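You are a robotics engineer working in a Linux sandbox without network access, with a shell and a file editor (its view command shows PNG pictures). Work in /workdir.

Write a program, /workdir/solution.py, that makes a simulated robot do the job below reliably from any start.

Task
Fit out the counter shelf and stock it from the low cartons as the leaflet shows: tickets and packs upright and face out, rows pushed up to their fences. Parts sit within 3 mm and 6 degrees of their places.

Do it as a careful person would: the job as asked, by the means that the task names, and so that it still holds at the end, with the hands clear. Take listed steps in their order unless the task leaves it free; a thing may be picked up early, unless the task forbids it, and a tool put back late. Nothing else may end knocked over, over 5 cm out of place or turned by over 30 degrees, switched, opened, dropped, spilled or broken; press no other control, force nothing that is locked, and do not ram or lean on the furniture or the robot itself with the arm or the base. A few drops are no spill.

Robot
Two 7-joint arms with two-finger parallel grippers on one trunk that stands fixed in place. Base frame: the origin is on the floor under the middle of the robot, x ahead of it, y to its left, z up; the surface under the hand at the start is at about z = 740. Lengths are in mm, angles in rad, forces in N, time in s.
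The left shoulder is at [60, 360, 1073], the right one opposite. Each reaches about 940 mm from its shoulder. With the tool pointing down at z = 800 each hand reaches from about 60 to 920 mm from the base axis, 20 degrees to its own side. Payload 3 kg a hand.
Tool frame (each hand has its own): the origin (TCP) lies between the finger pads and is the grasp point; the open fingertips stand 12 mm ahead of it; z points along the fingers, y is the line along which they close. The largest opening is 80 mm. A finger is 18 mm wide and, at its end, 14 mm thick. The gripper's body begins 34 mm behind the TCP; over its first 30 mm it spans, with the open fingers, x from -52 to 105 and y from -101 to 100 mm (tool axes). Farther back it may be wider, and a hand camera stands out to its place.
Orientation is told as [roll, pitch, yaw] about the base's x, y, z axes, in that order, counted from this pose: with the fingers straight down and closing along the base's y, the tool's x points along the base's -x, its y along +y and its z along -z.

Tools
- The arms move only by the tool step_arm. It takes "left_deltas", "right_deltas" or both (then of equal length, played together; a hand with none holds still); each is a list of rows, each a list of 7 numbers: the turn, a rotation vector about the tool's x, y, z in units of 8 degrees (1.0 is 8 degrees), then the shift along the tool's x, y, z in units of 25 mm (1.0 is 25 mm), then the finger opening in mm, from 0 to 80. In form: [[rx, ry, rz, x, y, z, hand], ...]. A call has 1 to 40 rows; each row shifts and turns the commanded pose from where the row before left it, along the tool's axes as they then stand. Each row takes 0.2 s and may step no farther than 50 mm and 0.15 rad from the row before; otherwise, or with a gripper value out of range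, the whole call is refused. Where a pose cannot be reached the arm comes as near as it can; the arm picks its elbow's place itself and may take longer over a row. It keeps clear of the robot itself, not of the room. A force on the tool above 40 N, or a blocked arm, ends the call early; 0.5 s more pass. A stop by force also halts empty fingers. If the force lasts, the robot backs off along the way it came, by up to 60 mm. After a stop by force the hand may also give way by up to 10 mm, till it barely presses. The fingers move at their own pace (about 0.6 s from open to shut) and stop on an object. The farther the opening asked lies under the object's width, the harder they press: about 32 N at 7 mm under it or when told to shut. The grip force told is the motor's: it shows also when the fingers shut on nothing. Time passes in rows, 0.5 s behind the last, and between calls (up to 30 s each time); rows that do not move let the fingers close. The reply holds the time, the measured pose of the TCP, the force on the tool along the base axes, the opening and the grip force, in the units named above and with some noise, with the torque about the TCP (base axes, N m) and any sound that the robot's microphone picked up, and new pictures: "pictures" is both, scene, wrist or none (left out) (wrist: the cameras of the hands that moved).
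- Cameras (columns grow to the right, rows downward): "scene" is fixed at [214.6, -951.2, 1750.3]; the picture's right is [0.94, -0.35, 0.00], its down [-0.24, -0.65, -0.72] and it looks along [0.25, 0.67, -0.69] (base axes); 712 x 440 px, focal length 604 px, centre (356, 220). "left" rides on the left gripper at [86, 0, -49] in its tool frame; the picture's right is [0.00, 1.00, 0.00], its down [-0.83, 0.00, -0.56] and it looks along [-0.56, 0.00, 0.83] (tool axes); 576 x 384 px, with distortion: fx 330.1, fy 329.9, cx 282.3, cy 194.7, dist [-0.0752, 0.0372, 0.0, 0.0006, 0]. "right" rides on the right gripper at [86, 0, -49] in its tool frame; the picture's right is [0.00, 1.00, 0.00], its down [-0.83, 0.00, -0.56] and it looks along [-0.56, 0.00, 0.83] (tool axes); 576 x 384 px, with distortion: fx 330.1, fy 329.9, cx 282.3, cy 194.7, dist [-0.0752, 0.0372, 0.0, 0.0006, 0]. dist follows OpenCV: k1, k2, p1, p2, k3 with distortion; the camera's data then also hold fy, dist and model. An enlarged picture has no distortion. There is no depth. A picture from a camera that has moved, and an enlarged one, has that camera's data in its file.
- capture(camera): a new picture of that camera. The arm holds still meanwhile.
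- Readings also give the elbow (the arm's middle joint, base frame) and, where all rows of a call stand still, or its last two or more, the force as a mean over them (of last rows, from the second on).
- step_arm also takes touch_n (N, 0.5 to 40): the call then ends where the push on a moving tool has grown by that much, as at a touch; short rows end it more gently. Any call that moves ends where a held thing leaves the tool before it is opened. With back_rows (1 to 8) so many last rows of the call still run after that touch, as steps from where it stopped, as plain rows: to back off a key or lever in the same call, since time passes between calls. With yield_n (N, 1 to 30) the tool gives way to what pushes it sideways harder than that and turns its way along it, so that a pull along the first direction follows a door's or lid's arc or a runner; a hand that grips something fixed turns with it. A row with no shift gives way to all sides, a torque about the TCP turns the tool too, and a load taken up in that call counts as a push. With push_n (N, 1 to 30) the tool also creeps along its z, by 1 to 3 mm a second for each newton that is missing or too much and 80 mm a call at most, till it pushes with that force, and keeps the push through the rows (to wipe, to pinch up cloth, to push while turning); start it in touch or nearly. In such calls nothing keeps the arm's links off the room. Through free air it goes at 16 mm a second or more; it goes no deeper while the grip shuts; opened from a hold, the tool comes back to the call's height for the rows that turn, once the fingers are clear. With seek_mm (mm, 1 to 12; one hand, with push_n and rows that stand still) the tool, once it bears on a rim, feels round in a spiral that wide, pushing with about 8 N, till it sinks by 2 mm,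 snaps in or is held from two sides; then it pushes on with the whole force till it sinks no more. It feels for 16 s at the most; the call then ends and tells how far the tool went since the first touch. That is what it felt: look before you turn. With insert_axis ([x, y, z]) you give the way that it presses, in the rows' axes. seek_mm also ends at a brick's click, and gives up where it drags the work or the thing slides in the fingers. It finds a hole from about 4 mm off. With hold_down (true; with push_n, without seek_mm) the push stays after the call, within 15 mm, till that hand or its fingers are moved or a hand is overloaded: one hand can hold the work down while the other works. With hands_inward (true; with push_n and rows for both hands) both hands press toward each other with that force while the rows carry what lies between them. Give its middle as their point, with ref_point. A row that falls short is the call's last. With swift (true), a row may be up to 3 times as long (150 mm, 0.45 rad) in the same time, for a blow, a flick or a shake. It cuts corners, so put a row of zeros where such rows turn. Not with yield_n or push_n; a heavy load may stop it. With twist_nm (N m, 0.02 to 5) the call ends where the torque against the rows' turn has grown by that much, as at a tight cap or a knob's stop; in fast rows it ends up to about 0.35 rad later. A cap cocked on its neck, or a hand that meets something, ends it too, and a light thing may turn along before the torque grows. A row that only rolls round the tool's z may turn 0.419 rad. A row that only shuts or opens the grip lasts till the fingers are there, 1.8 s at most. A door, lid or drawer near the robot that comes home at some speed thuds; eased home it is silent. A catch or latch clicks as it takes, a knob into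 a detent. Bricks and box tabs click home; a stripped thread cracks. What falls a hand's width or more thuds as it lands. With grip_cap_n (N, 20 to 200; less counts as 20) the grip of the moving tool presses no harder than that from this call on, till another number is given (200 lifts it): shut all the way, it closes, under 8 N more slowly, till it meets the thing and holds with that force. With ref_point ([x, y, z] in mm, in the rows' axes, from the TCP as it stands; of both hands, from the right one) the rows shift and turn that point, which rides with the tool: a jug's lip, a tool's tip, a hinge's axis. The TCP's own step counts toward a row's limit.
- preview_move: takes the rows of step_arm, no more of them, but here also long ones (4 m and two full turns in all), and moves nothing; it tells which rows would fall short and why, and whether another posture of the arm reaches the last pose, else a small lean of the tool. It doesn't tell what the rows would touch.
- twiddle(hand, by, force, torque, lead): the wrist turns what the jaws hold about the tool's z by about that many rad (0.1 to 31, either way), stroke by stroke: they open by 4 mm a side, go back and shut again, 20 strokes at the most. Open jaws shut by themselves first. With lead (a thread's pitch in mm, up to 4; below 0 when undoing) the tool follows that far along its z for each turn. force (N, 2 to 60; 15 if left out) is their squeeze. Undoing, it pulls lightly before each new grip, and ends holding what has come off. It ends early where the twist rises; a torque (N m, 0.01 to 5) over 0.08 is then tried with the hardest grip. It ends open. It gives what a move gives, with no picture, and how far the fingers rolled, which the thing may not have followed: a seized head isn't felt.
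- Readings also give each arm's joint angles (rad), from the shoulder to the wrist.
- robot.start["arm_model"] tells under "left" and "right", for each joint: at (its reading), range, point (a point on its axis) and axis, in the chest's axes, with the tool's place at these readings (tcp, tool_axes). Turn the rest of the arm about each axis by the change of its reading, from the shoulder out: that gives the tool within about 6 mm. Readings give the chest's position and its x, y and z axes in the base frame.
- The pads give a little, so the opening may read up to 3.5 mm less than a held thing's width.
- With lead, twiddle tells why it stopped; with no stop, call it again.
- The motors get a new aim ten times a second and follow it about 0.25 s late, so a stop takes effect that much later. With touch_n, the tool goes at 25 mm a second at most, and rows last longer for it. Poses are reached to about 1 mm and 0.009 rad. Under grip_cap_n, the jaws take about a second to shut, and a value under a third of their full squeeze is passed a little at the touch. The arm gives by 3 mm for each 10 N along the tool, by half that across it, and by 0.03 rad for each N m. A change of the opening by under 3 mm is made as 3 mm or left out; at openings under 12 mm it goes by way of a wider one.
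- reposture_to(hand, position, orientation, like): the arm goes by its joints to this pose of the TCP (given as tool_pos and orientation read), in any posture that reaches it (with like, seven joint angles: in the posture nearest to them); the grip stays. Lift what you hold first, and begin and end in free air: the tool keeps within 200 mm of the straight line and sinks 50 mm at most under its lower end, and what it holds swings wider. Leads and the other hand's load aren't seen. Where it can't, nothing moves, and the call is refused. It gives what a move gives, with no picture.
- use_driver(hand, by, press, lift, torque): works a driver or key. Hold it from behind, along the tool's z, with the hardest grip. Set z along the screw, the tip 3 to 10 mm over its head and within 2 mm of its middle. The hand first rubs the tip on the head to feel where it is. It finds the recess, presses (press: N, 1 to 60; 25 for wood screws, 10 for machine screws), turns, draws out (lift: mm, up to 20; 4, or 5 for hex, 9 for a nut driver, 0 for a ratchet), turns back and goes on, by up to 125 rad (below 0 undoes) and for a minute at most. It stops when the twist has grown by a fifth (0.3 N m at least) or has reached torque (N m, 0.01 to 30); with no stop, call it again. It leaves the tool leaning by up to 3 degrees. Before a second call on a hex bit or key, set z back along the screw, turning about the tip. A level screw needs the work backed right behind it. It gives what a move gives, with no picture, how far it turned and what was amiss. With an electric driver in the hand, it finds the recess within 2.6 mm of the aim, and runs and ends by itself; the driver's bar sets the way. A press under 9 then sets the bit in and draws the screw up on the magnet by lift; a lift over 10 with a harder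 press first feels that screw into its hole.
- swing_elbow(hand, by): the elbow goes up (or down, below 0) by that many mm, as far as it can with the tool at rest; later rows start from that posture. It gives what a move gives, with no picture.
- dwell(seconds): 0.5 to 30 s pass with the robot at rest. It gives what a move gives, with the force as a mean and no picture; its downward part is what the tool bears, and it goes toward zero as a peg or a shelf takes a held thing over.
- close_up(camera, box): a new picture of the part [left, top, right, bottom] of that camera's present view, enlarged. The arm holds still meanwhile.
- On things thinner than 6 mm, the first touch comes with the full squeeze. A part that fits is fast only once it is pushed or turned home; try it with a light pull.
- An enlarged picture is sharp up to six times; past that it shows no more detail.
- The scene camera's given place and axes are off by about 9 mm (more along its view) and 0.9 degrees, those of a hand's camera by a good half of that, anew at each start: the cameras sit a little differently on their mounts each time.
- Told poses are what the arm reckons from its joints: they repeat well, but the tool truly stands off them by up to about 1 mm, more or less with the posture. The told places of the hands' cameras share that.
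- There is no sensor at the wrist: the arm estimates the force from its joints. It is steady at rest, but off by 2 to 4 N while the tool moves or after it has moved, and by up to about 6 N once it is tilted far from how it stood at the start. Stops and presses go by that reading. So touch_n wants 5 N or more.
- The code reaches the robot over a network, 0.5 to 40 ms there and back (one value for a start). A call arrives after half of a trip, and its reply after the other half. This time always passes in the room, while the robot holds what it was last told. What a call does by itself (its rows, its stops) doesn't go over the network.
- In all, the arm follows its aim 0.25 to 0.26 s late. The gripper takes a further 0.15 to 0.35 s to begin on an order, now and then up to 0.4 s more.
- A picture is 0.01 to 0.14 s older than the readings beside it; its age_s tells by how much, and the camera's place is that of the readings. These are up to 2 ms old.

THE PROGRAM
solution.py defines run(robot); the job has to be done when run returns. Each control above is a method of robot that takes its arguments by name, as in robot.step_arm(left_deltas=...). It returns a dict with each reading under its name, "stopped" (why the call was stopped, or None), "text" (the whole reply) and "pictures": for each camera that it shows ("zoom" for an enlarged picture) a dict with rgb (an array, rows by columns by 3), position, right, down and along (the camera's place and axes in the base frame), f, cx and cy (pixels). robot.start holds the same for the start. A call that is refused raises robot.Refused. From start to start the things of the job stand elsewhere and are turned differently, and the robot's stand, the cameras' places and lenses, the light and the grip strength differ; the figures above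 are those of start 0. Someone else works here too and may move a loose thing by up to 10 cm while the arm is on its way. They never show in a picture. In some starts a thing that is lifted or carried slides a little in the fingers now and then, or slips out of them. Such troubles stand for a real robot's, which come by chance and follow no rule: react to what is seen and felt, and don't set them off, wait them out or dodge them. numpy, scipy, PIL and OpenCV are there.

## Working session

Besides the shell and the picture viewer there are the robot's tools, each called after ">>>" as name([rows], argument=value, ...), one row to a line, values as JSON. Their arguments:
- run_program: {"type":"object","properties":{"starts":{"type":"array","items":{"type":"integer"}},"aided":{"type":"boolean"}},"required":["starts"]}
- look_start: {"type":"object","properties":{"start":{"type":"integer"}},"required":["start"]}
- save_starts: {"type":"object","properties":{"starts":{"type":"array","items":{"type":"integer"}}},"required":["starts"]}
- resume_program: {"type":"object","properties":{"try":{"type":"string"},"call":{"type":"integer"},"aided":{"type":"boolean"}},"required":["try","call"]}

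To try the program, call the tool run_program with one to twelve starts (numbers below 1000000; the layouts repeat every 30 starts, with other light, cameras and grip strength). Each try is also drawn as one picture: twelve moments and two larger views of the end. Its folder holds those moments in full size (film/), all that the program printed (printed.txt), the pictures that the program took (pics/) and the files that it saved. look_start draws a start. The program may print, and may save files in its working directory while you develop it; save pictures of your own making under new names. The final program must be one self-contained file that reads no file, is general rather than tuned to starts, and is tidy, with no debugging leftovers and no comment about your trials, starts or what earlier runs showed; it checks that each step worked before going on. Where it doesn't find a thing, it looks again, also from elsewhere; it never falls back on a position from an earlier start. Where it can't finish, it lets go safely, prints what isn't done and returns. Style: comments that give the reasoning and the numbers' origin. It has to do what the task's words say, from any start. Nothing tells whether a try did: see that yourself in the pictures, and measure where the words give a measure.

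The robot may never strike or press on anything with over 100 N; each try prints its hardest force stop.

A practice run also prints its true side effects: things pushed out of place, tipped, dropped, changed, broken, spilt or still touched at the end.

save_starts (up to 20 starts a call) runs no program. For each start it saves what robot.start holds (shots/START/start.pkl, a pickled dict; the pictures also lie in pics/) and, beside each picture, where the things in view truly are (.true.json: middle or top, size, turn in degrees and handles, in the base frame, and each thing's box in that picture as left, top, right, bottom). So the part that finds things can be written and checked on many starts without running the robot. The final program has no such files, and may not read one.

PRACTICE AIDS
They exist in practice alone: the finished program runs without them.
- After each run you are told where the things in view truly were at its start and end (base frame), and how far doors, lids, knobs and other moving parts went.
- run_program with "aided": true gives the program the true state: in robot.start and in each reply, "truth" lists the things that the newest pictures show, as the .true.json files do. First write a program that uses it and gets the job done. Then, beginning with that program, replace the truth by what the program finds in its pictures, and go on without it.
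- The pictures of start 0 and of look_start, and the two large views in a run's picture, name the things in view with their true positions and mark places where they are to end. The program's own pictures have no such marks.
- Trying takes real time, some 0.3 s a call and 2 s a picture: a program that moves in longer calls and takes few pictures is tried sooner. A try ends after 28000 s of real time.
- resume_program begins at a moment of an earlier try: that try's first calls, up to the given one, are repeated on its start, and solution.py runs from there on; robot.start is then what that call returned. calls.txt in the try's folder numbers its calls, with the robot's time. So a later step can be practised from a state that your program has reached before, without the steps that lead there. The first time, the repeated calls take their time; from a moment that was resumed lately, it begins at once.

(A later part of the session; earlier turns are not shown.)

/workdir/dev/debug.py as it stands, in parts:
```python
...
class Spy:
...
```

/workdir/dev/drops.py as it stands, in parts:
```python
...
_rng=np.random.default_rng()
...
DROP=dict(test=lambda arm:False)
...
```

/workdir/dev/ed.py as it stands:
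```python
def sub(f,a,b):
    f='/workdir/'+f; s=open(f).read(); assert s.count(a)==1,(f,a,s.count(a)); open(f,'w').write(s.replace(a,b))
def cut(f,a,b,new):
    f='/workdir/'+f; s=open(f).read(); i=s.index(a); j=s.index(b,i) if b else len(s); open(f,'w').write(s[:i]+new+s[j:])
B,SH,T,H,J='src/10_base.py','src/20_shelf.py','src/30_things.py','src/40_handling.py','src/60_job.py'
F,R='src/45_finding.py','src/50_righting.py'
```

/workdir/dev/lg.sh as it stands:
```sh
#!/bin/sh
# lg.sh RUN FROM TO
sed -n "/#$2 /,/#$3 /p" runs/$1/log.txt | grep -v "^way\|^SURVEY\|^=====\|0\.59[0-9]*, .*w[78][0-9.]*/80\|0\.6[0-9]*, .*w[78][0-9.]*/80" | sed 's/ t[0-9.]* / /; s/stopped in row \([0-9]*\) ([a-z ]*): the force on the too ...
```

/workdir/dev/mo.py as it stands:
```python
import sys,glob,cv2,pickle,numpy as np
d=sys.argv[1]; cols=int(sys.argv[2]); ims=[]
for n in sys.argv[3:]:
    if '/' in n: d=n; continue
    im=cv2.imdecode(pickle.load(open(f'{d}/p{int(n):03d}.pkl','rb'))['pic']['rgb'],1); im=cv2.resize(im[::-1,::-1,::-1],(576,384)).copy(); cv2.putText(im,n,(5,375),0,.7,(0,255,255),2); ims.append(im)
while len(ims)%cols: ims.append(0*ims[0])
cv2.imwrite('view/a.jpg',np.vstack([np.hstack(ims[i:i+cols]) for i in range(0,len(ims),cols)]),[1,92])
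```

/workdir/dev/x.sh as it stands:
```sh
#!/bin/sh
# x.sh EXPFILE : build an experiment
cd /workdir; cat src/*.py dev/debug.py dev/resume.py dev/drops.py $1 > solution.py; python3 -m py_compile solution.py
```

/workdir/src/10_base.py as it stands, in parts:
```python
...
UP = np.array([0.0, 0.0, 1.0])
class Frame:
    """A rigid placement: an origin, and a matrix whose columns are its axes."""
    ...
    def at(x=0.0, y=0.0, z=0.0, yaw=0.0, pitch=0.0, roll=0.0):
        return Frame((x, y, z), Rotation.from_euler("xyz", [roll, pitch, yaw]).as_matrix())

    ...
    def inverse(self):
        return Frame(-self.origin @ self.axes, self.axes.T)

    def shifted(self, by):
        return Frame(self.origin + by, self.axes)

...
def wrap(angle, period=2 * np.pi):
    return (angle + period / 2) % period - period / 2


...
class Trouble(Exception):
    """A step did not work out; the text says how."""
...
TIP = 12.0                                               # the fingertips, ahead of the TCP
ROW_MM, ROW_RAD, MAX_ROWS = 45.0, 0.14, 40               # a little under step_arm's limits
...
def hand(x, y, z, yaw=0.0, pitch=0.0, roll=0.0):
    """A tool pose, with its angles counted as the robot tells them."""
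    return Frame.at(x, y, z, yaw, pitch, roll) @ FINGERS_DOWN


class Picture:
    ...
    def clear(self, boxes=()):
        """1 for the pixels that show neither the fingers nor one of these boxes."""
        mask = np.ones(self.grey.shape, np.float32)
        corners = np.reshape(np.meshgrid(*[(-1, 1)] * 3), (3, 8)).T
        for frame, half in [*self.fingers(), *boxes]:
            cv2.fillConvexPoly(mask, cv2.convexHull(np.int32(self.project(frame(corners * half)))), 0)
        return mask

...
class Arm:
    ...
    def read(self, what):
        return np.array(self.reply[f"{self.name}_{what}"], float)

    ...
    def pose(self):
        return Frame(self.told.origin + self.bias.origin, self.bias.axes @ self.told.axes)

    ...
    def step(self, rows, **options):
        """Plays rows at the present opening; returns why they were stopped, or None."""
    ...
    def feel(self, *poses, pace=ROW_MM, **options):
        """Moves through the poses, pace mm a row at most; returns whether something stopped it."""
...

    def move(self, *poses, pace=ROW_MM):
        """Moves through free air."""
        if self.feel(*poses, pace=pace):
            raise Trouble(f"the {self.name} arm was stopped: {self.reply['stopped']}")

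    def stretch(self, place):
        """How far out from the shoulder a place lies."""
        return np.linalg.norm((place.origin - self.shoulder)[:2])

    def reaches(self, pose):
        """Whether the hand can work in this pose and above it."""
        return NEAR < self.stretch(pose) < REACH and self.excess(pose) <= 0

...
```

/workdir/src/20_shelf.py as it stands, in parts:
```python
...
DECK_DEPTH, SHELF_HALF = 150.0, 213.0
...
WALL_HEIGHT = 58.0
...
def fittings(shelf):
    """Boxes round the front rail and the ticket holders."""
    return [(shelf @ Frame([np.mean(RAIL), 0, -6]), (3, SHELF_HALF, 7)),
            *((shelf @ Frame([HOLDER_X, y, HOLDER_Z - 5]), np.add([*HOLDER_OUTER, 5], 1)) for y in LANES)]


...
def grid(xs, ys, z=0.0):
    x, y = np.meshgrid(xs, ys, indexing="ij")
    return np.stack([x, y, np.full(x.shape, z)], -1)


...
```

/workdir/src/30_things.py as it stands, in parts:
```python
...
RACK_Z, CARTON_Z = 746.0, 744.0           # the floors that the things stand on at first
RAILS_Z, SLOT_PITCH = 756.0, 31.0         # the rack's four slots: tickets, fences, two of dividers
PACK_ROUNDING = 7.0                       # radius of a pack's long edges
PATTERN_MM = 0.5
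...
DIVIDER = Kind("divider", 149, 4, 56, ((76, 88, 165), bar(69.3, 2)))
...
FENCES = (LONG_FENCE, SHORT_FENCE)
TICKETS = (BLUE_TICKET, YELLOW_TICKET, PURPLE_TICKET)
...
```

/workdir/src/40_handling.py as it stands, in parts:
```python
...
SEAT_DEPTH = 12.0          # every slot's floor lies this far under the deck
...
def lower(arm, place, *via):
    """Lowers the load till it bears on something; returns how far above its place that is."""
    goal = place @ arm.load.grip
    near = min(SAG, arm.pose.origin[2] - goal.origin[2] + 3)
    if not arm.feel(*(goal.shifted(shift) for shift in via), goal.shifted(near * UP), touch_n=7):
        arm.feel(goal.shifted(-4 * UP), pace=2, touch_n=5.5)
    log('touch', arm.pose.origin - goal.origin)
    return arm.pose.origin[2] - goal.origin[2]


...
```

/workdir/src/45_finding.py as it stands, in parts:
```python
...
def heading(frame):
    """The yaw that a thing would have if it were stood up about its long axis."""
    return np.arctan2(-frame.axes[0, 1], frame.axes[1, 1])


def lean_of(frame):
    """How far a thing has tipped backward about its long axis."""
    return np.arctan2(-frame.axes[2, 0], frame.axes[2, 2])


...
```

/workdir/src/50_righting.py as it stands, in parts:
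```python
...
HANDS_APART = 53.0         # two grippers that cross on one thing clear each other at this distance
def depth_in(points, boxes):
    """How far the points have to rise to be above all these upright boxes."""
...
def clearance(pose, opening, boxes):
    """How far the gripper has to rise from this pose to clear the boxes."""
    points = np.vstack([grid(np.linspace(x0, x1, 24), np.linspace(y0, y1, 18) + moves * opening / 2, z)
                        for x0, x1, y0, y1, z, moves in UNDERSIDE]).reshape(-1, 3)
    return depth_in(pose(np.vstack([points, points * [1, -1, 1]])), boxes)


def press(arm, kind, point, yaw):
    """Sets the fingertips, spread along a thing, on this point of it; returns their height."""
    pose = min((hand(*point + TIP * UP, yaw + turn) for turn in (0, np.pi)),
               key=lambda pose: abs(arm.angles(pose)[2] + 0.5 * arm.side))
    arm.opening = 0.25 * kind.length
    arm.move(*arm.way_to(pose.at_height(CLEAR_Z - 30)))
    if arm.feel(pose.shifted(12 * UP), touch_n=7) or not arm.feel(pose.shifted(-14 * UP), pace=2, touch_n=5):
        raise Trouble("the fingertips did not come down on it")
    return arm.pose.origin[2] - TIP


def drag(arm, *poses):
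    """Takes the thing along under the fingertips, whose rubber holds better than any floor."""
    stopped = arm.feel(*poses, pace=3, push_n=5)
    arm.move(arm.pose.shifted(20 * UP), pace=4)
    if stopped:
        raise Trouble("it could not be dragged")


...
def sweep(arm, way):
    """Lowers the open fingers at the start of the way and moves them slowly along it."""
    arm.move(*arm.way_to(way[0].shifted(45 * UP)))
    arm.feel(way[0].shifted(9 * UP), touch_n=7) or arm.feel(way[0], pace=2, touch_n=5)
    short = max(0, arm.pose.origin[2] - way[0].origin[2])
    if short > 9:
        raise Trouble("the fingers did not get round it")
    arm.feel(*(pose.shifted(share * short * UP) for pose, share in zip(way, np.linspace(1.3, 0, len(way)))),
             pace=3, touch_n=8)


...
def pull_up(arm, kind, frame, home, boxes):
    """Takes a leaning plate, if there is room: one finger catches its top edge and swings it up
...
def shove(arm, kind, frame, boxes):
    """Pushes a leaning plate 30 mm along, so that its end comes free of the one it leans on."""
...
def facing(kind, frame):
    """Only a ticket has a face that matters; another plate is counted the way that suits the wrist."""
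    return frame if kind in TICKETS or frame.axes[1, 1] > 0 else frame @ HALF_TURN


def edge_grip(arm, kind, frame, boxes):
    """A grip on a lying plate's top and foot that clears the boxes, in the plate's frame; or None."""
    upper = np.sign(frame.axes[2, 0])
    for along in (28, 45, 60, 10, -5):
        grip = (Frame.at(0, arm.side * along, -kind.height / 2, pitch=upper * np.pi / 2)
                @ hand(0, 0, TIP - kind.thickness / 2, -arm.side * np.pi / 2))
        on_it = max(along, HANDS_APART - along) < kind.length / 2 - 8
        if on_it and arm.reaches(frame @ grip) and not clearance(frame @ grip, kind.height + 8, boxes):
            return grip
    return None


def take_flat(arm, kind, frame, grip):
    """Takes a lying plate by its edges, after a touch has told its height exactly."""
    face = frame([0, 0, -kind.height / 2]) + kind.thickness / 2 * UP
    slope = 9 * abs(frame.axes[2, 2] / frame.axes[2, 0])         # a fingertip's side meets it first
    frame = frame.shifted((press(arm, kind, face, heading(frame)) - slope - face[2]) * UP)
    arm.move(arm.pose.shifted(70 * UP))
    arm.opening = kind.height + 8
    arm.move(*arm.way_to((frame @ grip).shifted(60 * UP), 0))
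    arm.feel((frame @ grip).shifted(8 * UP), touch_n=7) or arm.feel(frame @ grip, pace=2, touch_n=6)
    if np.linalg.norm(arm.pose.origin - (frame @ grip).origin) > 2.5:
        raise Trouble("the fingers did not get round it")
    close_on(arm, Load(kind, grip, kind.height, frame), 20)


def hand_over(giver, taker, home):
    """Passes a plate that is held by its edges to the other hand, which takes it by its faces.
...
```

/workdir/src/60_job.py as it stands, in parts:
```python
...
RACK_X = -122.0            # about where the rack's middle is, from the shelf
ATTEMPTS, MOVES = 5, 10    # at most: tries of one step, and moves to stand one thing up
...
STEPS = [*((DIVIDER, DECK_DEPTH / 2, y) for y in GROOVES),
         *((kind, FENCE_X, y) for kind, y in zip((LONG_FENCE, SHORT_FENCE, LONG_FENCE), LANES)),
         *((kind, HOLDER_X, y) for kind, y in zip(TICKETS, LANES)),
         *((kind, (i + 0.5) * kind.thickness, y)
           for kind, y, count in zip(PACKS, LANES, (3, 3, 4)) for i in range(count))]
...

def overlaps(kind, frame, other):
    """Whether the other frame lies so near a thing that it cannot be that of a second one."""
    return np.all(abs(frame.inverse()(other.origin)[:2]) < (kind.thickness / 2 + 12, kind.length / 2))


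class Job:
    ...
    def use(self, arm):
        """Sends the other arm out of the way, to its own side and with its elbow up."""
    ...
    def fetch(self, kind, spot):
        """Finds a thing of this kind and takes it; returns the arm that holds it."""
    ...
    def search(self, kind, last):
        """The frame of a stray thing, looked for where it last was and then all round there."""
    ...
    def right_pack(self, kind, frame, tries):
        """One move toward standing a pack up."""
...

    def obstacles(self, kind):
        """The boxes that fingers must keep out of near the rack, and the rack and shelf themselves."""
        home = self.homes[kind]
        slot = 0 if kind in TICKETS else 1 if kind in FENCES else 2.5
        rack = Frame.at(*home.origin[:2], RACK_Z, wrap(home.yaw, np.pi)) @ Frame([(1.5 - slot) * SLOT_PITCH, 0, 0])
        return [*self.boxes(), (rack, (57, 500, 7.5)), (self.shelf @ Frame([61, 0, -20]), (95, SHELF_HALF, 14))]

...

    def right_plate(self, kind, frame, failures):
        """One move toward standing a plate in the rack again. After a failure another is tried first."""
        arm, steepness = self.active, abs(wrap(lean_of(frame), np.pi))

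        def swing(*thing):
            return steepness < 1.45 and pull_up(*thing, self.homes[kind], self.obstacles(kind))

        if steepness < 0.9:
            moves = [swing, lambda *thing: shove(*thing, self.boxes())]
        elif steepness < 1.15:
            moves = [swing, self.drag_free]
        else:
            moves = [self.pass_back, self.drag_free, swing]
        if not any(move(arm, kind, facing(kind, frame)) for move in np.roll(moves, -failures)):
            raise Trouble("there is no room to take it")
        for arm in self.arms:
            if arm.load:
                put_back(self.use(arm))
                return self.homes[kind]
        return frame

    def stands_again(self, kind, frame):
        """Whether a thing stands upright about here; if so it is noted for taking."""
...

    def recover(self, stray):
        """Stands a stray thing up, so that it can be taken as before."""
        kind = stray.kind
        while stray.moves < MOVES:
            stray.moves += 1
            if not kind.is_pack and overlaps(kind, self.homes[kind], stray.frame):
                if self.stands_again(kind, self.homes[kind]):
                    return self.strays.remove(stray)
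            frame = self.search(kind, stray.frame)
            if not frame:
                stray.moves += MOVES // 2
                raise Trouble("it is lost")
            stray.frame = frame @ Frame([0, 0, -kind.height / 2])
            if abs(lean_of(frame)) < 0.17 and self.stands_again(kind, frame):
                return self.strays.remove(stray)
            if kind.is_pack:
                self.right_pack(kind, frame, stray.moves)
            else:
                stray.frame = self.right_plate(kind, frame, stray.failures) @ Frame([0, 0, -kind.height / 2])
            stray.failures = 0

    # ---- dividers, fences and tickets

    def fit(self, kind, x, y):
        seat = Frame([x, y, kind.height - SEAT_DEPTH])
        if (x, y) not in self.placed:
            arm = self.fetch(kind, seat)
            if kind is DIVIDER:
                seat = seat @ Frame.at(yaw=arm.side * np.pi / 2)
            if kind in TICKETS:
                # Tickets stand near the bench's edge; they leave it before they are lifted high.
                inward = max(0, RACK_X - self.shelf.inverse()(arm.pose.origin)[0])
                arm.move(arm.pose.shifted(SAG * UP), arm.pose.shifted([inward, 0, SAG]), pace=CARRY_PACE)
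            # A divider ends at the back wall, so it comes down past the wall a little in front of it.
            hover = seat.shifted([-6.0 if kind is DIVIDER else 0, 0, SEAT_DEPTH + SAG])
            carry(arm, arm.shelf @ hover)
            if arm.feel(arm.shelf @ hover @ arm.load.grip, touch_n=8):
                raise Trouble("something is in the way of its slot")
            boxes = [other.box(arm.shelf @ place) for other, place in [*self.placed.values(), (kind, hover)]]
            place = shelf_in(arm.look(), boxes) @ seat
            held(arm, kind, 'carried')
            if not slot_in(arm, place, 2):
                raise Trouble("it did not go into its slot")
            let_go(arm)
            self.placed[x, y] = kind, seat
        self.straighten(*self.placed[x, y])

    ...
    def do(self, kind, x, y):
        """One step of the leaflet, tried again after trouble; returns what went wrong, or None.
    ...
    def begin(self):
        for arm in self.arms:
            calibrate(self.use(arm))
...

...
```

```bash
cd /workdir && dev/lg.sh 047_start73 314 414 130 | grep -v "^see\|^placed" | cut -c1-125
```

```text
  L314 0.88/0.00 [433 311 759] [-2  0 67] err [1 0 0] y-2 t74
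#315 l n18 [431.5,311.2,869.4] [-0.004,-0.003,-0.026] F[-0.3,0.9,-0.7] w35.8/36 g0.0  
#316 l n2 [432.3,311.1,781.6] [0.007,-0.004,-0.028] F[1.0,0.2,-0.6] w35.8/36 g0.1 {touch_n: 7} 
#317 l n13 [431.2,311.2,772.2] [0.005,-0.004,-0.028] F[1.2,-0.7,-0.2] w35.8/36 g0.2 {touch_n: 5} TOUCH7
#318 l n4 [441.0,311.8,771.9] [0.002,-0.004,-0.033] F[-3.2,0.0,5.8] w36.1/36 g0.1 {push_n: 5} 
#319 l n6 [441.5,311.7,789.9] [0.002,-0.004,-0.033] F[0.0,0.8,-1.3] w35.8/36 g0.1  
  L333 0.94/0.00 [442 312 758] [-3  0 80] err [1 0 0] y-3 t86
#334 l n18 [439.9,311.4,870.5] [0.0,0.004,-0.057] F[0.3,-0.3,-0.4] w35.8/36 g0.0  
#335 l n2 [441.6,312.4,781.8] [-0.004,-0.006,-0.061] F[-0.2,-0.3,-0.9] w35.8/36 g0.0 {touch_n: 7} 
#336 l n13 [440.5,312.9,772.1] [0.005,-0.005,-0.061] F[0.1,0.0,0.7] w35.8/36 g0.1 {touch_n: 5} TOUCH7
#337 l n2 [441.4,313.6,841.6] [0.003,-0.003,-0.061] F[-0.2,0.5,-1.2] w35.8/36 g0.0  
#338 l n14 [441.8,339.6,829.8] [0.007,-0.002,-1.628] F[-0.2,-0.6,-0.6] w51.0/51 g0.1  
#339 l n2 [442.0,340.6,778.4] [-0.003,0.007,-1.627] F[0.7,-0.6,-1.0] w51.0/51 g0.0 {touch_n: 7} TOUCH2
TROUBLE the fingers did not get round it
#340 l n11 [442.2,341.4,899.1] [-0.004,0.005,-1.629] F[-1.4,-0.2,-2.2] w51.0/51 g0.1  
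#343 l n7 [427.8,20.1,843.9] [-0.002,0.005,-1.627] F[0.4,-0.6,-0.1] w11.8/12 g0.0  
#344 l n2 [427.1,21.6,774.2] [0.0,-0.002,-1.618] F[0.5,-0.7,-0.9] w11.8/12 g0.1 {touch_n: 8} 
#345 l n2 [427.3,21.5,774.3] [0.0,-0.002,-1.618] F[0.8,-0.4,-0.7] w3.1/0 g21.9 {grip_cap_n: 200} 
#346 l n4 [427.2,21.5,789.0] [-0.002,-0.002,-1.618] F[0.7,-0.4,-2.1] w3.1/0 g21.8  
#347 l n3 [426.6,21.1,854.6] [-0.002,0.0,-1.618] F[-0.8,0.5,-1.7] w3.1/0 g21.9  
#348 l n14 [565.2,291.1,857.2] [0.004,0.002,-1.574] F[-0.2,-0.1,-1.2] w3.1/0 g21.7  
#349 l n2 [564.5,291.0,811.2] [0.004,0.003,-1.566] F[0.2,0.0,0.1] w3.1/0 g22.4 {touch_n: 8} 
#350 l n1 [564.4,291.0,811.3] [0.004,0.003,-1.566] F[0.1,-0.1,0.1] w3.1/0 g22.0 {pictures: wrist} 
HELD carried 350 long fence [-1.07 -1.02 -0.6 ] tilt 0
#351 l n2 [564.8,290.9,800.0] [0.004,-0.007,-1.574] F[-0.9,0.5,2.2] w3.1/0 g22.1 {touch_n: 7} 
#352 l n10 [565.4,291.8,798.0] [0.003,-0.005,-1.572] F[-0.2,-0.5,0.2] w3.1/0 g21.7 {touch_n: 5.5} TOUCH4
touch [ 0.96  0.49 13.59]
#353 l n3 [564.0,290.4,792.1] [0.014,-0.019,-1.569] F[3.3,-0.4,-1.4] w3.1/0 g22.3 {push_n: 8,seek_mm: 3} the left tool went s
SEEK [-0.44 -0.91  7.69] stopped in row 3 (left hand): it sank and bears again,or is held from two sides
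#354 l n2 [563.9,290.4,795.0] [0.007,-0.003,-1.571] F[3.7,-1.0,-1.5] w3.1/0 g22.7 {touch_n: 7} 
#355 l n8 [563.9,290.7,792.7] [0.009,-0.003,-1.571] F[1.1,0.4,-0.3] w3.1/0 g22.1 {touch_n: 5.5} TOUCH3
touch [-0.1   0.3   8.29]
#356 l n3 [564.7,285.7,790.8] [0.0,0.005,-1.581] F[2.8,0.5,-1.3] w3.1/0 g21.7 {push_n: 8,seek_mm: 3} the left tool went since
SEEK [ 0.26 -5.61  6.39] stopped in row 3 (left hand): it sank and bears again,or is held from two sides
#357 l n2 [563.5,285.6,790.7] [0.0,0.006,-1.59] F[-0.2,0.0,-1.2] w12.0/12 g0.1  
#358 l n7 [563.7,285.4,832.5] [0.0,0.006,-1.59] F[0.6,0.1,-1.7] w12.0/12 g0.0  
GAUGE long fence -3.6 8.1
ASTRAY it does not sit in its slot
TROUBLE 80.1 is not a number from 0 to 80
TROUBLE 80.1 is not a number from 0 to 80
TROUBLE 80.1 is not a number from 0 to 80
  L372 0.88/0.00 [440 312 760] [177   0 -58] err [1 0 1] y-3 t64
#373 l n18 [438.5,311.8,869.7] [-0.002,-0.004,-0.052] F[-0.2,1.0,0.2] w35.8/36 g0.2  
#374 l n2 [438.3,313.1,784.0] [-0.002,-0.003,-0.054] F[-0.6,-0.1,-0.2] w35.8/36 g0.0 {touch_n: 7} 
#375 l n14 [438.7,313.2,776.9] [0.003,0.002,-0.052] F[-0.4,0.4,-0.5] w35.8/36 g0.0 {touch_n: 5} TOUCH6
#376 l n4 [428.9,312.5,772.7] [0.003,0.002,-0.052] F[0.1,-0.6,-1.3] w35.8/36 g0.0 {push_n: 5} 
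#377 l n6 [428.1,312.3,792.1] [0.003,0.004,-0.052] F[1.0,-0.1,-1.3] w35.8/36 g0.0  
  L387 0.83/0.00 [440 312 760] [  -3    0 -119] err [1 0 1] y-3 t66
#388 l n8 [451.7,335.9,817.8] [0.002,-0.004,-1.628] F[-0.1,-0.7,-1.1] w29.7/30 g0.1  
#389 l n1 [450.5,336.4,781.8] [0.0,0.002,-1.628] F[-0.1,0.5,-0.3] w29.7/30 g0.1 {touch_n: 7} 
#390 l n5 [451.3,336.8,774.1] [0.0,0.004,-1.626] F[1.0,-0.8,0.1] w29.7/30 g0.2 {touch_n: 5} TOUCH5
#391 l n19 [421.7,338.6,776.7] [0.002,-0.007,-1.627] F[0.8,0.7,0.5] w29.7/30 g0.0 {touch_n: 8} 
#392 l n2 [421.7,338.5,776.6] [0.002,-0.007,-1.627] F[0.7,0.6,0.4] w3.1/0 g21.8 {grip_cap_n: 200} 
#393 l n4 [421.1,337.9,860.9] [0.002,-0.002,-1.628] F[0.7,0.1,-1.1] w3.1/0 g21.8  
#394 l n14 [429.6,35.0,862.1] [0.002,-0.003,-1.621] F[0.7,0.0,-0.3] w3.1/0 g21.9  
#395 l n3 [427.9,35.2,795.5] [0.002,-0.003,-1.621] F[-0.8,-0.4,-0.4] w3.1/0 g21.6 {touch_n: 7} 
#396 l n10 [427.5,34.6,777.3] [0.0,0.002,-1.621] F[-0.3,0.3,0.3] w3.1/0 g22.2 {touch_n: 5.5} 
touch [-0.73 -0.18 -2.98]
#397 l n2 [427.8,34.6,776.5] [-0.001,0.005,-1.622] F[0.0,0.4,-0.7] w12.0/12 g0.2  
#398 l n7 [427.8,35.6,818.5] [-0.001,0.005,-1.622] F[0.9,-0.2,0.7] w12.0/12 g0.1  
GAUGE long fence -0.1 -0.3
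```

```bash
cd /workdir && python3 - <<'E'
exec(open('dev/ed.py').read())
sub(B,'''    def move(self, *poses, pace=ROW_MM):''','''    def touch_down(self, *poses):
        """Goes through the poses, slowly to the last; returns whether it touched something. The
        force reading may start up falsely on the quick part, so the slow part is always tried."""
        self.feel(*poses[:-1], touch_n=7)
        return self.feel(poses[-1], pace=2, touch_n=5.5)

    def move(self, *poses, pace=ROW_MM):''')
sub(H,'''    if not arm.feel(*(goal.shifted(shift) for shift in via), goal.shifted(near * UP), touch_n=7):
        arm.feel(goal.shifted(-4 * UP), pace=2, touch_n=5.5)
''','''    arm.touch_down(*(goal.shifted(shift) for shift in (*via, near * UP, -4 * UP)))
''')
sub(R,'''    if arm.feel(pose.shifted(12 * UP), touch_n=7) or not arm.feel(pose.shifted(-14 * UP), pace=2, touch_n=5):
''','''    if not arm.touch_down(pose.shifted(12 * UP), pose.shifted(-14 * UP)) or arm.pose.origin[2] > pose.origin[2] + 12:
''')
sub(R,"    arm.feel(way[0].shifted(9 * UP), touch_n=7) or arm.feel(way[0], pace=2, touch_n=5)\n","    arm.touch_down(way[0].shifted(9 * UP), way[0])\n")
sub(R,"    arm.feel((frame @ grip).shifted(8 * UP), touch_n=7) or arm.feel(frame @ grip, pace=2, touch_n=6)\n","    arm.touch_down((frame @ grip).shifted(8 * UP), frame @ grip)\n")
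cut(R,"def edge_grip","def take_flat",'''def edge_grip(arms, kind, frame, boxes, spare):
    """An arm and its grip on a lying plate's top and foot, with so much room to spare between the
    fingers and the boxes; or None. The grip leaves enough of the plate free for the other hand."""
    upper, end = np.sign(frame.axes[2, 0]), kind.length / 2 - 9
    for along in sorted(np.arange(HANDS_APART - end, end, 4), key=lambda along: abs(along - HANDS_APART / 2)):
        for arm in arms:
            grip = (Frame.at(0, arm.side * along, -kind.height / 2, pitch=upper * np.pi / 2)
                    @ hand(0, 0, TIP - kind.thickness / 2, -arm.side * np.pi / 2))
            if arm.reaches(frame @ grip) and not clearance(frame @ grip, kind.height + 8 + 2 * spare, boxes):
                return arm, grip
    return None


''')
cut(J,"    def obstacles","    def right_plate",'''    def rack(self, kind):
        """The rack's middle line, known from where a plate of this kind stood in it."""
        home = self.homes[kind]
        slot = 0 if kind in TICKETS else 1 if kind in FENCES else 2.5
        return Frame.at(*home.origin[:2], RACK_Z, wrap(home.yaw, np.pi)) @ Frame([(1.5 - slot) * SLOT_PITCH, 0, 0])

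    def obstacles(self, kind):
        """The boxes that fingers must keep out of. Those of the rack and the deck end a little
        under their tops, since fingertips may come down as far as that."""
        return [*self.boxes(), *fittings(self.shelf), (self.rack(kind), (RACK_HALF, 500, RAILS_Z - RACK_Z - 2.5)),
                (self.shelf @ Frame([60, 0, -20]), (94, SHELF_HALF, 5.5)),
                (self.shelf @ Frame([DECK_DEPTH / 2, 0, -20]), (DECK_DEPTH / 2, SHELF_HALF, 17.5)),
                (self.shelf @ Frame([DECK_DEPTH + 3, 0, 0]), (5, SHELF_HALF, WALL_HEIGHT + 2))]

    def pass_back(self, kind, frame):
        """Takes a lying plate by its edges, if there is room, and passes it to the other hand."""
        for spare in (5, 1, -2):
            way = edge_grip(sorted(self.arms, key=lambda arm: arm.stretch(frame)), kind, frame, self.obstacles(kind), spare)
            if way:
                arm, grip = way
                take_flat(self.use(arm), kind, frame, grip)
                self.parked.clear()
                hand_over(arm, self.arms[arm is self.arms[0]], self.homes[kind])
                return True
        return False

    def drag_free(self, kind, frame):
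        """Drags a lying plate to the nearest place on the rack where there is room to take it, and
        turns it in line with the rack on the way."""
        middle, boxes, rack = frame([0, 0, -kind.height / 2]), self.obstacles(kind), self.rack(kind)
        turn = wrap(rack.yaw - heading(frame), np.pi)
        outline = [[0, y, z] for y in np.linspace(-0.47, 0.47, 20) * kind.length for z in (-5, 5 - kind.height)]

        def lying(shift, share=1):
            return Frame.at(*(middle + share * shift)[:2], RAILS_Z + kind.thickness / 2, heading(frame) + share * turn,
                            np.sign(lean_of(frame)) * np.pi / 2) @ Frame([0, 0, kind.height / 2])

        def will_do(shift, spare):
            x, y, _ = self.shelf.inverse()(middle + shift)
            way = np.vstack([lying(shift, share)(outline) for share in np.linspace(0, 1, 20)])
            return (abs(x - RACK_X) < 48 and abs(y) < SHELF_HALF and not depth_in(way, self.boxes())
                    and edge_grip(self.arms, kind, lying(shift), boxes, spare))

        shifts = sorted(grid(np.r_[-200:-40:20, -40:61:5], [-60, -20, 0, 20, 60]).reshape(-1, 3), key=np.linalg.norm)
        shift = next((shift for spare in (5, 1) for shift in shifts[3:] if will_do(shift, spare)), None)
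        if shift is None or middle[2] < RACK_Z:
            return False
        arm = self.active
        press(arm, kind, middle, heading(frame))
        drag(arm, Frame(arm.pose.origin + shift, Frame.at(yaw=turn).axes @ arm.pose.axes))
        return True

''')
cut(J,"        def swing(*thing):","        for arm in self.arms:\n            if arm.load:\n                put_back",'''        def swing(*thing):
            return steepness < 1.45 and pull_up(arm, *thing, self.homes[kind], self.obstacles(kind))

        if steepness < 0.9:
            moves = [swing, lambda *thing: shove(arm, *thing, self.boxes())]
        elif steepness < 1.15:
            moves = [swing, self.drag_free]
        else:
            moves = [self.pass_back, self.drag_free, swing]
        if not any(move(kind, facing(kind, frame)) for move in np.roll(moves, -failures)):
            raise Trouble("there is no room to take it")
''')
sub(T,"RAILS_Z, SLOT_PITCH = 756.0, 31.0         # the rack's four slots: tickets, fences, two of dividers\n","RAILS_Z, RACK_HALF = 756.0, 57.0          # the top of the rack, and half its width\nSLOT_PITCH = 31.0                         # of its four slots: tickets, fences, two of dividers\n")
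cut(J,"    def recover(","    # ---- dividers",'''    def propped(self, kind, frame):
        """A plate that seems to stand where another one does shows only its top: it leans on that
        one, with its foot toward its own slot."""
        for thing in self.standing:
            if thing.sure and abs(lean_of(frame)) < 0.3 and not kind.is_pack and overlaps(kind, frame, thing.frame):
                lean = -0.5 * np.sign(frame.inverse()(self.homes[kind].origin)[0])
                return Frame.at(*frame.origin[:2], RACK_Z + kind.height * np.cos(lean), heading(frame), lean)
        return frame

    def recover(self, stray):
        """Stands a stray thing up, so that it can be taken as before."""
        kind = stray.kind
        while stray.moves < MOVES:
            stray.moves += 1
            slots = [self.homes[kind], *(self.shelf @ seat_of(*step) for step in STEPS if step[0] is kind)]
            if not kind.is_pack and any(overlaps(kind, slot, stray.frame) and self.stands_again(kind, slot) for slot in slots):
                return self.strays.remove(stray)
            frame = self.search(kind, stray.frame)
            if not frame:
                stray.moves += MOVES // 2
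                raise Trouble("it is lost")
            frame = self.propped(kind, frame)
            stray.frame = frame @ Frame([0, 0, -kind.height / 2])
            if abs(lean_of(frame)) < 0.17 and self.stands_again(kind, frame):
                return self.strays.remove(stray)
            if kind.is_pack:
                self.right_pack(kind, frame, stray.moves)
            else:
                stray.frame = self.right_plate(kind, frame, stray.failures) @ Frame([0, 0, -kind.height / 2])
            stray.failures = 0

''')
sub(J,'''def overlaps(''','''def seat_of(kind, x, y, side=1):
    """A thing's place, in the shelf's frame. A divider may go in either way round."""
    return Frame.at(x, y, kind.height - SEAT_DEPTH * (not kind.is_pack), side * np.pi / 2 * (kind is DIVIDER))


def overlaps(''')
sub(J,'''        seat = Frame([x, y, kind.height - SEAT_DEPTH])
        if (x, y) not in self.placed:
            arm = self.fetch(kind, seat)
            if kind is DIVIDER:
                seat = seat @ Frame.at(yaw=arm.side * np.pi / 2)
''','''        if (x, y) not in self.placed:
            arm = self.fetch(kind, seat_of(kind, x, y, 0))
            seat = seat_of(kind, x, y, arm.side)
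''')
E
cat > dev/exp15.py <<'E'
def run(robot):
    job=Job(Spy(robot)); job.begin()
    todo=[]
    DROP['test']=lambda arm: bool(todo) and todo.pop()
    DROP['tilt']=(.03,.15)
    for kind,x,y in STEPS[:10]:
        todo[:]=[kind is not DIVIDER or _rng.random()<.4]
        p=job.do(kind,x,y)
        if p: print('FAILED',p); break
ATTEMPTS=3; MOVES=6
E
cat > dev/exp16.py <<'E'
def run(robot):
    job=Job(Spy(robot)); job.begin()
    todo=[]
    DROP['test']=lambda arm: bool(todo) and todo.pop()
    DROP['tilt']=(.1,.3)
    for kind,x,y in STEPS[:7]+STEPS[10:]:
        todo[:]=[kind.is_pack and _rng.random()<.6]
        p=job.do(kind,x,y)
        if p: print('FAILED',p); break
ATTEMPTS=3; MOVES=7
E
dev/x.sh dev/exp16.py
```

```text
(no output)
```

>>> run_program(starts=[80,81,82,83], aided=true)

```text
start 80: the program ran to its end; ended at 612 s after 285 calls; force stops 0; side effects: none; picture: runs/049_start80/film.png
truly, at the start (base frame, mm): lane divider middle [360.0, 32.0, 774.0], turned -90.0 degrees; lane divider middle [362.0, -168.0, 774.0], turned -90.0 degrees; lane divider middle [391.0, 32.0, 774.0], turned -90.0 degrees; lane divider middle [393.0, -168.0, 774.0], turned -90.0 degrees; long front fence middle [329.0, 81.0, 767.0], turned -90.0 degrees; blue price ticket middle [300.0, -193.0, 771.0], turned -90.0 degrees; short front fence middle [330.0, -68.0, 767.0], turned -90.0 degrees; yellow price ticket middle [298.0, 57.0, 771.0], turned -90.0 degrees; long front fence middle [331.0, -217.0, 767.0], turned -90.0 degrees; purple price ticket middle [299.0, -68.0, 771.0], turned -90.0 degrees; lavender wipes pack middle [341.0, 309.0, 787.0], turned -89.0 degrees; pocket wipes pack middle [404.0, 308.0, 777.0], turned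 -92.0 degrees; travel wipes pack middle [467.0, 308.0, 776.0], turned -89.0 degrees; lavender wipes pack middle [530.0, 307.0, 787.0], turned 89.0 degrees; pocket wipes pack middle [593.0, 306.0, 777.0], turned -88.0 degrees; travel wipes pack middle [345.0, -397.0, 776.0], turned -87.0 degrees
truly, at the end (base frame, mm): lane divider middle [543.0, 154.0, 784.0], turned 0.0 degrees; lane divider middle [542.0, -106.0, 784.0], turned 180.0 degrees; lane divider middle [542.0, 6.0, 784.0], turned 0.0 degrees; lane divider middle [542.0, -253.0, 784.0], turned 180.0 degrees; long front fence middle [464.0, 80.0, 777.0], turned -90.0 degrees; blue price ticket middle [296.0, -193.0, 771.0], turned -90.0 degrees; short front fence middle [465.0, -50.0, 777.0], turned -90.0 degrees; yellow price ticket middle [296.0, 57.0, 771.0], turned -90.0 degrees; long front fence middle [465.0, -180.0, 777.0], turned -90.0 degrees; purple price ticket middle [297.0, -68.0, 771.0], turned -90.0 degrees; lavender wipes pack middle [341.0, 308.0, 787.0], turned -90.0 degrees; pocket wipes pack middle [382.0, 310.0, 779.0], turned -90.0 degrees; travel wipes pack middle [558.0, 81.0, 800.0], turned -90.0 degrees; lavender wipes pack middle [530.0, 307.0, 787.0], turned 89.0 degrees; pocket wipes pack middle [593.0, 306.0, 777.0], turned -88.0 degrees; travel wipes pack middle [520.0, 81.0, 800.0], turned -90.0 degrees

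 250 pocket pack drop; L261:t22?
 267 pocket pack the fingers did not get round it; L278:t22?
 284 pocket pack the fingers did not get round it;FAILED the fingers did not get round it

start 81: the program ran to its end; ended at 438 s after 221 calls; force stops 0; side effects: none; picture: runs/049_start81/film.png
truly, at the start (base frame, mm): lane divider middle [348.0, 201.0, 774.0], turned -90.0 degrees; lane divider middle [348.0, 1.0, 774.0], turned -90.0 degrees; lane divider middle [379.0, 200.0, 774.0], turned -90.0 degrees; lane divider middle [379.0, 0.0, 774.0], turned -90.0 degrees; long front fence middle [317.0, 250.0, 767.0], turned -90.0 degrees; blue price ticket middle [285.0, -24.0, 771.0], turned -90.0 degrees; short front fence middle [317.0, 101.0, 767.0], turned -90.0 degrees; yellow price ticket middle [286.0, 226.0, 771.0], turned -90.0 degrees; long front fence middle [316.0, -48.0, 767.0], turned -90.0 degrees; purple price ticket middle [286.0, 101.0, 771.0], turned -90.0 degrees; lavender wipes pack middle [394.0, 435.0, 787.0], turned -81.0 degrees; pocket wipes pack middle [456.0, 444.0, 777.0], turned -84.0 degrees; travel wipes pack middle [518.0, 452.0, 776.0], turned -81.0 degrees; lavender wipes pack middle [581.0, 460.0, 787.0], turned 97.0 degrees; pocket wipes pack middle [643.0, 469.0, 777.0], turned -80.0 degrees; travel wipes pack middle [437.0, -222.0, 776.0], turned -88.0 degrees
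truly, at the end (base frame, mm): lane divider middle [542.0, 304.0, 784.0], turned 0.0 degrees; lane divider middle [543.0, 44.0, 784.0], turned 0.0 degrees; lane divider middle [542.0, -104.0, 784.0], turned 180.0 degrees; long front fence middle [465.0, 231.0, 777.0], turned -90.0 degrees; blue price ticket middle [285.0, -24.0, 771.0], turned -90.0 degrees; short front fence middle [465.0, 101.0, 777.0], turned -90.0 degrees; yellow price ticket middle [285.0, 226.0, 771.0], turned -90.0 degrees; long front fence middle [465.0, -30.0, 777.0], turned -90.0 degrees; purple price ticket middle [285.0, 101.0, 771.0], turned -90.0 degrees; lavender wipes pack middle [394.0, 435.0, 787.0], turned -81.0 degrees; pocket wipes pack middle [456.0, 444.0, 777.0], turned -84.0 degrees; travel wipes pack middle [518.0, 452.0, 776.0], turned -81.0 degrees; lavender wipes pack middle [581.0, 460.0, 787.0], turned 97.0 degrees; pocket wipes pack middle [643.0, 469.0, 777.0], turned -80.0 degrees; travel wipes pack middle [452.0, -221.0, 776.0], turned -87.0 degrees; lavender wipes pack middle [500.0, -221.0, 787.0], turned -91.0 degrees

 186 travel pack drop; L197:t0
 203 travel pack the fingers did not get round it; L214:t0
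 220 travel pack the fingers did not get round it;FAILED the fingers did not get round it

start 82: the program ran to its end; ended at 440 s after 223 calls; force stops 0; side effects: none; picture: runs/049_start82/film.png
truly, at the start (base frame, mm): lane divider middle [406.0, 193.0, 774.0], turned -87.0 degrees; lane divider middle [418.0, -6.0, 774.0], turned -87.0 degrees; lane divider middle [437.0, 195.0, 774.0], turned -87.0 degrees; lane divider middle [449.0, -5.0, 774.0], turned -87.0 degrees; long front fence middle [373.0, 240.0, 767.0], turned -87.0 degrees; blue price ticket middle [357.0, -35.0, 771.0], turned -87.0 degrees; short front fence middle [381.0, 92.0, 767.0], turned -87.0 degrees; yellow price ticket middle [343.0, 215.0, 771.0], turned -87.0 degrees; long front fence middle [390.0, -57.0, 767.0], turned -87.0 degrees; purple price ticket middle [350.0, 90.0, 771.0], turned -87.0 degrees; lavender wipes pack middle [476.0, 466.0, 787.0], turned -98.0 degrees; pocket wipes pack middle [538.0, 456.0, 777.0], turned -101.0 degrees; travel wipes pack middle [600.0, 445.0, 776.0], turned -98.0 degrees; lavender wipes pack middle [662.0, 435.0, 787.0], turned 80.0 degrees; pocket wipes pack middle [725.0, 425.0, 777.0], turned -97.0 degrees; travel wipes pack middle [378.0, -263.0, 776.0], turned -88.0 degrees
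truly, at the end (base frame, mm): lane divider middle [593.0, -104.0, 784.0], turned -180.0 degrees; lane divider middle [593.0, 304.0, 784.0], turned 0.0 degrees; lane divider middle [593.0, 44.0, 784.0], turned 0.0 degrees; long front fence middle [515.0, 231.0, 777.0], turned -90.0 degrees; blue price ticket middle [357.0, -35.0, 771.0], turned -87.0 degrees; yellow price ticket middle [342.0, 214.0, 771.0], turned -87.0 degrees; long front fence middle [515.0, -30.0, 777.0], turned -90.0 degrees; purple price ticket middle [347.0, 90.0, 771.0], turned -87.0 degrees; lavender wipes pack middle [476.0, 466.0, 787.0], turned -98.0 degrees; pocket wipes pack middle [538.0, 456.0, 777.0], turned -101.0 degrees; travel wipes pack middle [600.0, 445.0, 776.0], turned -98.0 degrees; lavender wipes pack middle [662.0, 435.0, 787.0], turned 80.0 degrees; pocket wipes pack middle [725.0, 425.0, 777.0], turned -97.0 degrees; travel wipes pack middle [378.0, -263.0, 776.0], turned -88.0 degrees; lavender wipes pack middle [441.0, -262.0, 787.0], turned -91.0 degrees; pocket wipes pack middle [504.0, -262.0, 777.0], turned 92.0 degrees

 188 travel pack drop; L199:tNone?
 205 travel pack the fingers did not get round it; L216:tNone?
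 222 travel pack the fingers did not get round it;FAILED the fingers did not get round it

start 83: the program ran to its end; ended at 841 s after 414 calls; force stops 0; side effects: none; picture: runs/049_start83/film.png
truly, at the start (base frame, mm): lane divider middle [446.0, 124.0, 774.0], turned -90.0 degrees; lane divider middle [445.0, -76.0, 774.0], turned -90.0 degrees; lane divider middle [477.0, 124.0, 774.0], turned -90.0 degrees; lane divider middle [476.0, -76.0, 774.0], turned -90.0 degrees; long front fence middle [415.0, 174.0, 767.0], turned -90.0 degrees; blue price ticket middle [383.0, -100.0, 771.0], turned -90.0 degrees; short front fence middle [415.0, 25.0, 767.0], turned -90.0 degrees; yellow price ticket middle [384.0, 150.0, 771.0], turned -90.0 degrees; long front fence middle [414.0, -124.0, 767.0], turned -90.0 degrees; purple price ticket middle [384.0, 25.0, 771.0], turned -90.0 degrees; lavender wipes pack middle [477.0, 399.0, 787.0], turned -77.0 degrees; pocket wipes pack middle [539.0, 412.0, 777.0], turned -80.0 degrees; travel wipes pack middle [601.0, 424.0, 776.0], turned -77.0 degrees; lavender wipes pack middle [662.0, 437.0, 787.0], turned 101.0 degrees; pocket wipes pack middle [724.0, 450.0, 777.0], turned -76.0 degrees; travel wipes pack middle [461.0, -313.0, 776.0], turned -87.0 degrees
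truly, at the end (base frame, mm): lane divider middle [642.0, 254.0, 784.0], turned 0.0 degrees; lane divider middle [642.0, -154.0, 784.0], turned 180.0 degrees; lane divider middle [642.0, -6.0, 784.0], turned 180.0 degrees; long front fence middle [564.0, 180.0, 777.0], turned -90.0 degrees; blue price ticket middle [381.0, -101.0, 771.0], turned -90.0 degrees; yellow price ticket middle [381.0, 149.0, 771.0], turned -90.0 degrees; long front fence middle [565.0, -80.0, 777.0], turned -90.0 degrees; purple price ticket middle [380.0, 24.0, 771.0], turned -90.0 degrees; lavender wipes pack middle [477.0, 399.0, 787.0], turned -77.0 degrees; travel wipes pack middle [658.0, 179.0, 800.0], turned -90.0 degrees; lavender wipes pack middle [662.0, 437.0, 787.0], turned 101.0 degrees; pocket wipes pack middle [705.0, 446.0, 777.0], turned -76.0 degrees; travel wipes pack middle [620.0, 179.0, 800.0], turned -90.0 degrees; lavender wipes pack middle [524.0, -311.0, 787.0], turned -90.0 degrees; travel wipes pack middle [584.0, 178.0, 800.0], turned -90.0 degrees; lavender wipes pack middle [713.0, -306.0, 787.0], turned -86.0 degrees

 42 divider it slipped out of the fingers; L53:t18 L67:t22
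 253 travel pack drop; L264:t0
 338 pocket pack drop; L349:t0
 379 pocket pack drop; L390:t0
 396 pocket pack the fingers did not get round it; L407:t0
 413 pocket pack the fingers did not get round it;FAILED the fingers did not get round it
```

```bash
cd /workdir; dev/lg.sh 049_start80 248 268 150; dev/lg.sh 049_start81 185 204 150;  dev/lg.sh 049_start82 187 206 150; dev/lg.sh 049_start83 378 397 150; python3 dev/mo.py runs/049_start80 3 257 263 runs/049_start81 199 runs/049_start82 191 201 runs/049_start83 392
```

```text
#248 l n4 [403.5,307.6,817.8] [-0.005,0.0,-1.606] F[0.5,-0.6,-1.7] w33.8/0 g17.6  
#249 l n4 [403.4,308.0,902.4] [-0.15,-0.005,-1.608] F[-0.6,-0.4,-0.6] w33.8/0 g17.6  
#250 l n3 [403.6,308.1,902.1] [-0.15,-0.007,-1.607] F[0.1,-0.6,-0.5] w41.8/42 g0.1  heard: thud
ASTRAY drop
#251 l n1 [403.6,308.1,902.1] [-0.15,-0.007,-1.607] F[0.1,-0.6,-0.5] w41.8/42 g0.1  
  L261 0.58/0.42 [369 309 773] [2 0 7] err [-13  -1  -6] y-1 t22
see pocket pack 263 0.39 [369.96 309.24 805.99] -0.0 err [-12.04  -0.76  -6.01] yaw -1.0 tilt 22
see pocket pack 265 0.43 [370.1  309.16 810.  ] 0.1 err [-11.9   -0.84  -2.  ] yaw -1.0 tilt 22
#266 l n7 [370.9,309.3,865.0] [0.004,0.007,-1.569] F[1.7,-0.7,0.0] w40.9/41 g0.1  
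#267 l n2 [370.8,309.8,842.0] [-0.007,0.0,-1.569] F[0.9,-0.9,0.2] w40.9/41 g0.1 {touch_n: 8} TOUCH1
ASTRAY the fingers did not get round it
#268 l n5 [371.3,309.7,899.2] [-0.005,0.002,-1.571] F[1.0,0.0,-0.8] w40.9/41 g0.0  
#185 r n3 [437.9,-221.2,890.4] [-0.236,0.002,1.629] F[1.2,-1.2,-3.7] w35.8/0 g18.2  
#186 r n3 [437.7,-220.9,890.3] [-0.236,0.002,1.629] F[0.8,-1.4,-2.3] w43.7/44 g0.2  heard: thud
ASTRAY drop
#187 r n1 [437.9,-221.3,900.9] [-0.236,0.002,1.629] F[0.4,-1.8,-2.0] w43.7/44 g0.1  
  L197 0.67/0.10 [ 453 -222  772] [ 1  0 -5] err [ 1 -1 -4] y3 t0
see travel pack 199 0.64 [ 450.98 -220.11  803.64] 3.3 err [-1.02  0.89 -4.36] yaw 3.0 tilt 0
see travel pack 201 0.6 [ 451.45 -220.62  808.  ] 4.6 err [-0.55  0.38  0.  ] yaw 3.0 tilt 0
#202 r n7 [452.9,-220.8,863.3] [0.002,-0.007,1.651] F[0.1,0.8,-1.7] w43.2/43 g0.1  
#203 r n2 [452.3,-220.2,840.7] [0.002,-0.005,1.651] F[-0.1,0.4,0.6] w43.0/43 g0.0 {touch_n: 8} TOUCH1
ASTRAY the fingers did not get round it
#204 r n5 [452.1,-219.9,900.0] [0.003,-0.005,1.653] F[0.4,0.4,-0.7] w43.2/43 g0.0  
#187 r n4 [566.8,-259.5,897.4] [0.248,0.0,1.572] F[-0.1,-0.8,-1.1] w35.9/0 g19.2  
#188 r n3 [567.1,-259.6,897.5] [0.25,0.0,1.572] F[-0.1,0.0,0.4] w43.9/44 g0.1  
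ASTRAY drop
#189 r n1 [567.2,-259.6,899.9] [0.25,0.0,1.572] F[1.1,0.4,0.0] w43.9/44 g0.0  
  L199 0.71/0.16 [ 550 -258  773] [-1  2  6] 
see travel pack 201 0.73 [ 552.8  -258.59  805.23] 0.1 None
see travel pack 203 0.7 [ 552.35 -259.1   808.  ] -0.5 None
#204 r n7 [552.6,-259.4,863.2] [-0.002,0.002,1.562] F[-0.9,-1.7,-2.0] w43.0/43 g0.2  
#205 r n2 [551.8,-259.8,821.9] [0.0,0.004,1.562] F[0.3,-1.5,1.0] w43.0/43 g0.1 {touch_n: 8} TOUCH2
ASTRAY the fingers did not get round it
#206 r n7 [551.3,-260.0,900.2] [-0.002,0.004,1.562] F[-1.0,-1.1,-1.2] w43.0/43 g0.0  
#378 l n3 [723.7,449.4,890.7] [-0.292,0.002,-1.335] F[0.3,-0.3,-1.4] w33.7/0 g20.0  
#379 l n3 [723.5,449.3,890.7] [-0.292,0.004,-1.335] F[-0.2,-0.3,-1.2] w41.7/42 g0.0  
ASTRAY drop
#380 l n1 [723.1,449.6,899.3] [-0.292,0.002,-1.335] F[-0.2,-1.5,-0.6] w41.7/42 g0.0  
  L390 0.72/0.41 [703 444 773] [16  0  7] err [-2 -2 -4] y14 t0
see pocket pack 392 0.51 [705.71 445.62 805.78] 13.4 err [ 0.71 -0.38 -4.22] yaw 14.0 tilt 0
see pocket pack 394 0.53 [705.76 445.61 810.  ] 13.8 err [ 0.76 -0.39  0.  ] yaw 14.0 tilt 0
#395 l n7 [705.4,446.3,865.3] [0.002,-0.002,-1.333] F[0.5,-0.3,0.1] w40.9/41 g0.1  
#396 l n2 [705.7,446.0,842.4] [0.0,-0.002,-1.333] F[0.0,-0.8,-0.3] w40.8/41 g0.0 {touch_n: 8} TOUCH1
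ASTRAY the fingers did not get round it
#397 l n5 [705.1,445.6,899.9] [0.002,-0.002,-1.333] F[0.0,-1.0,-1.3] w40.9/41 g0.0  
```

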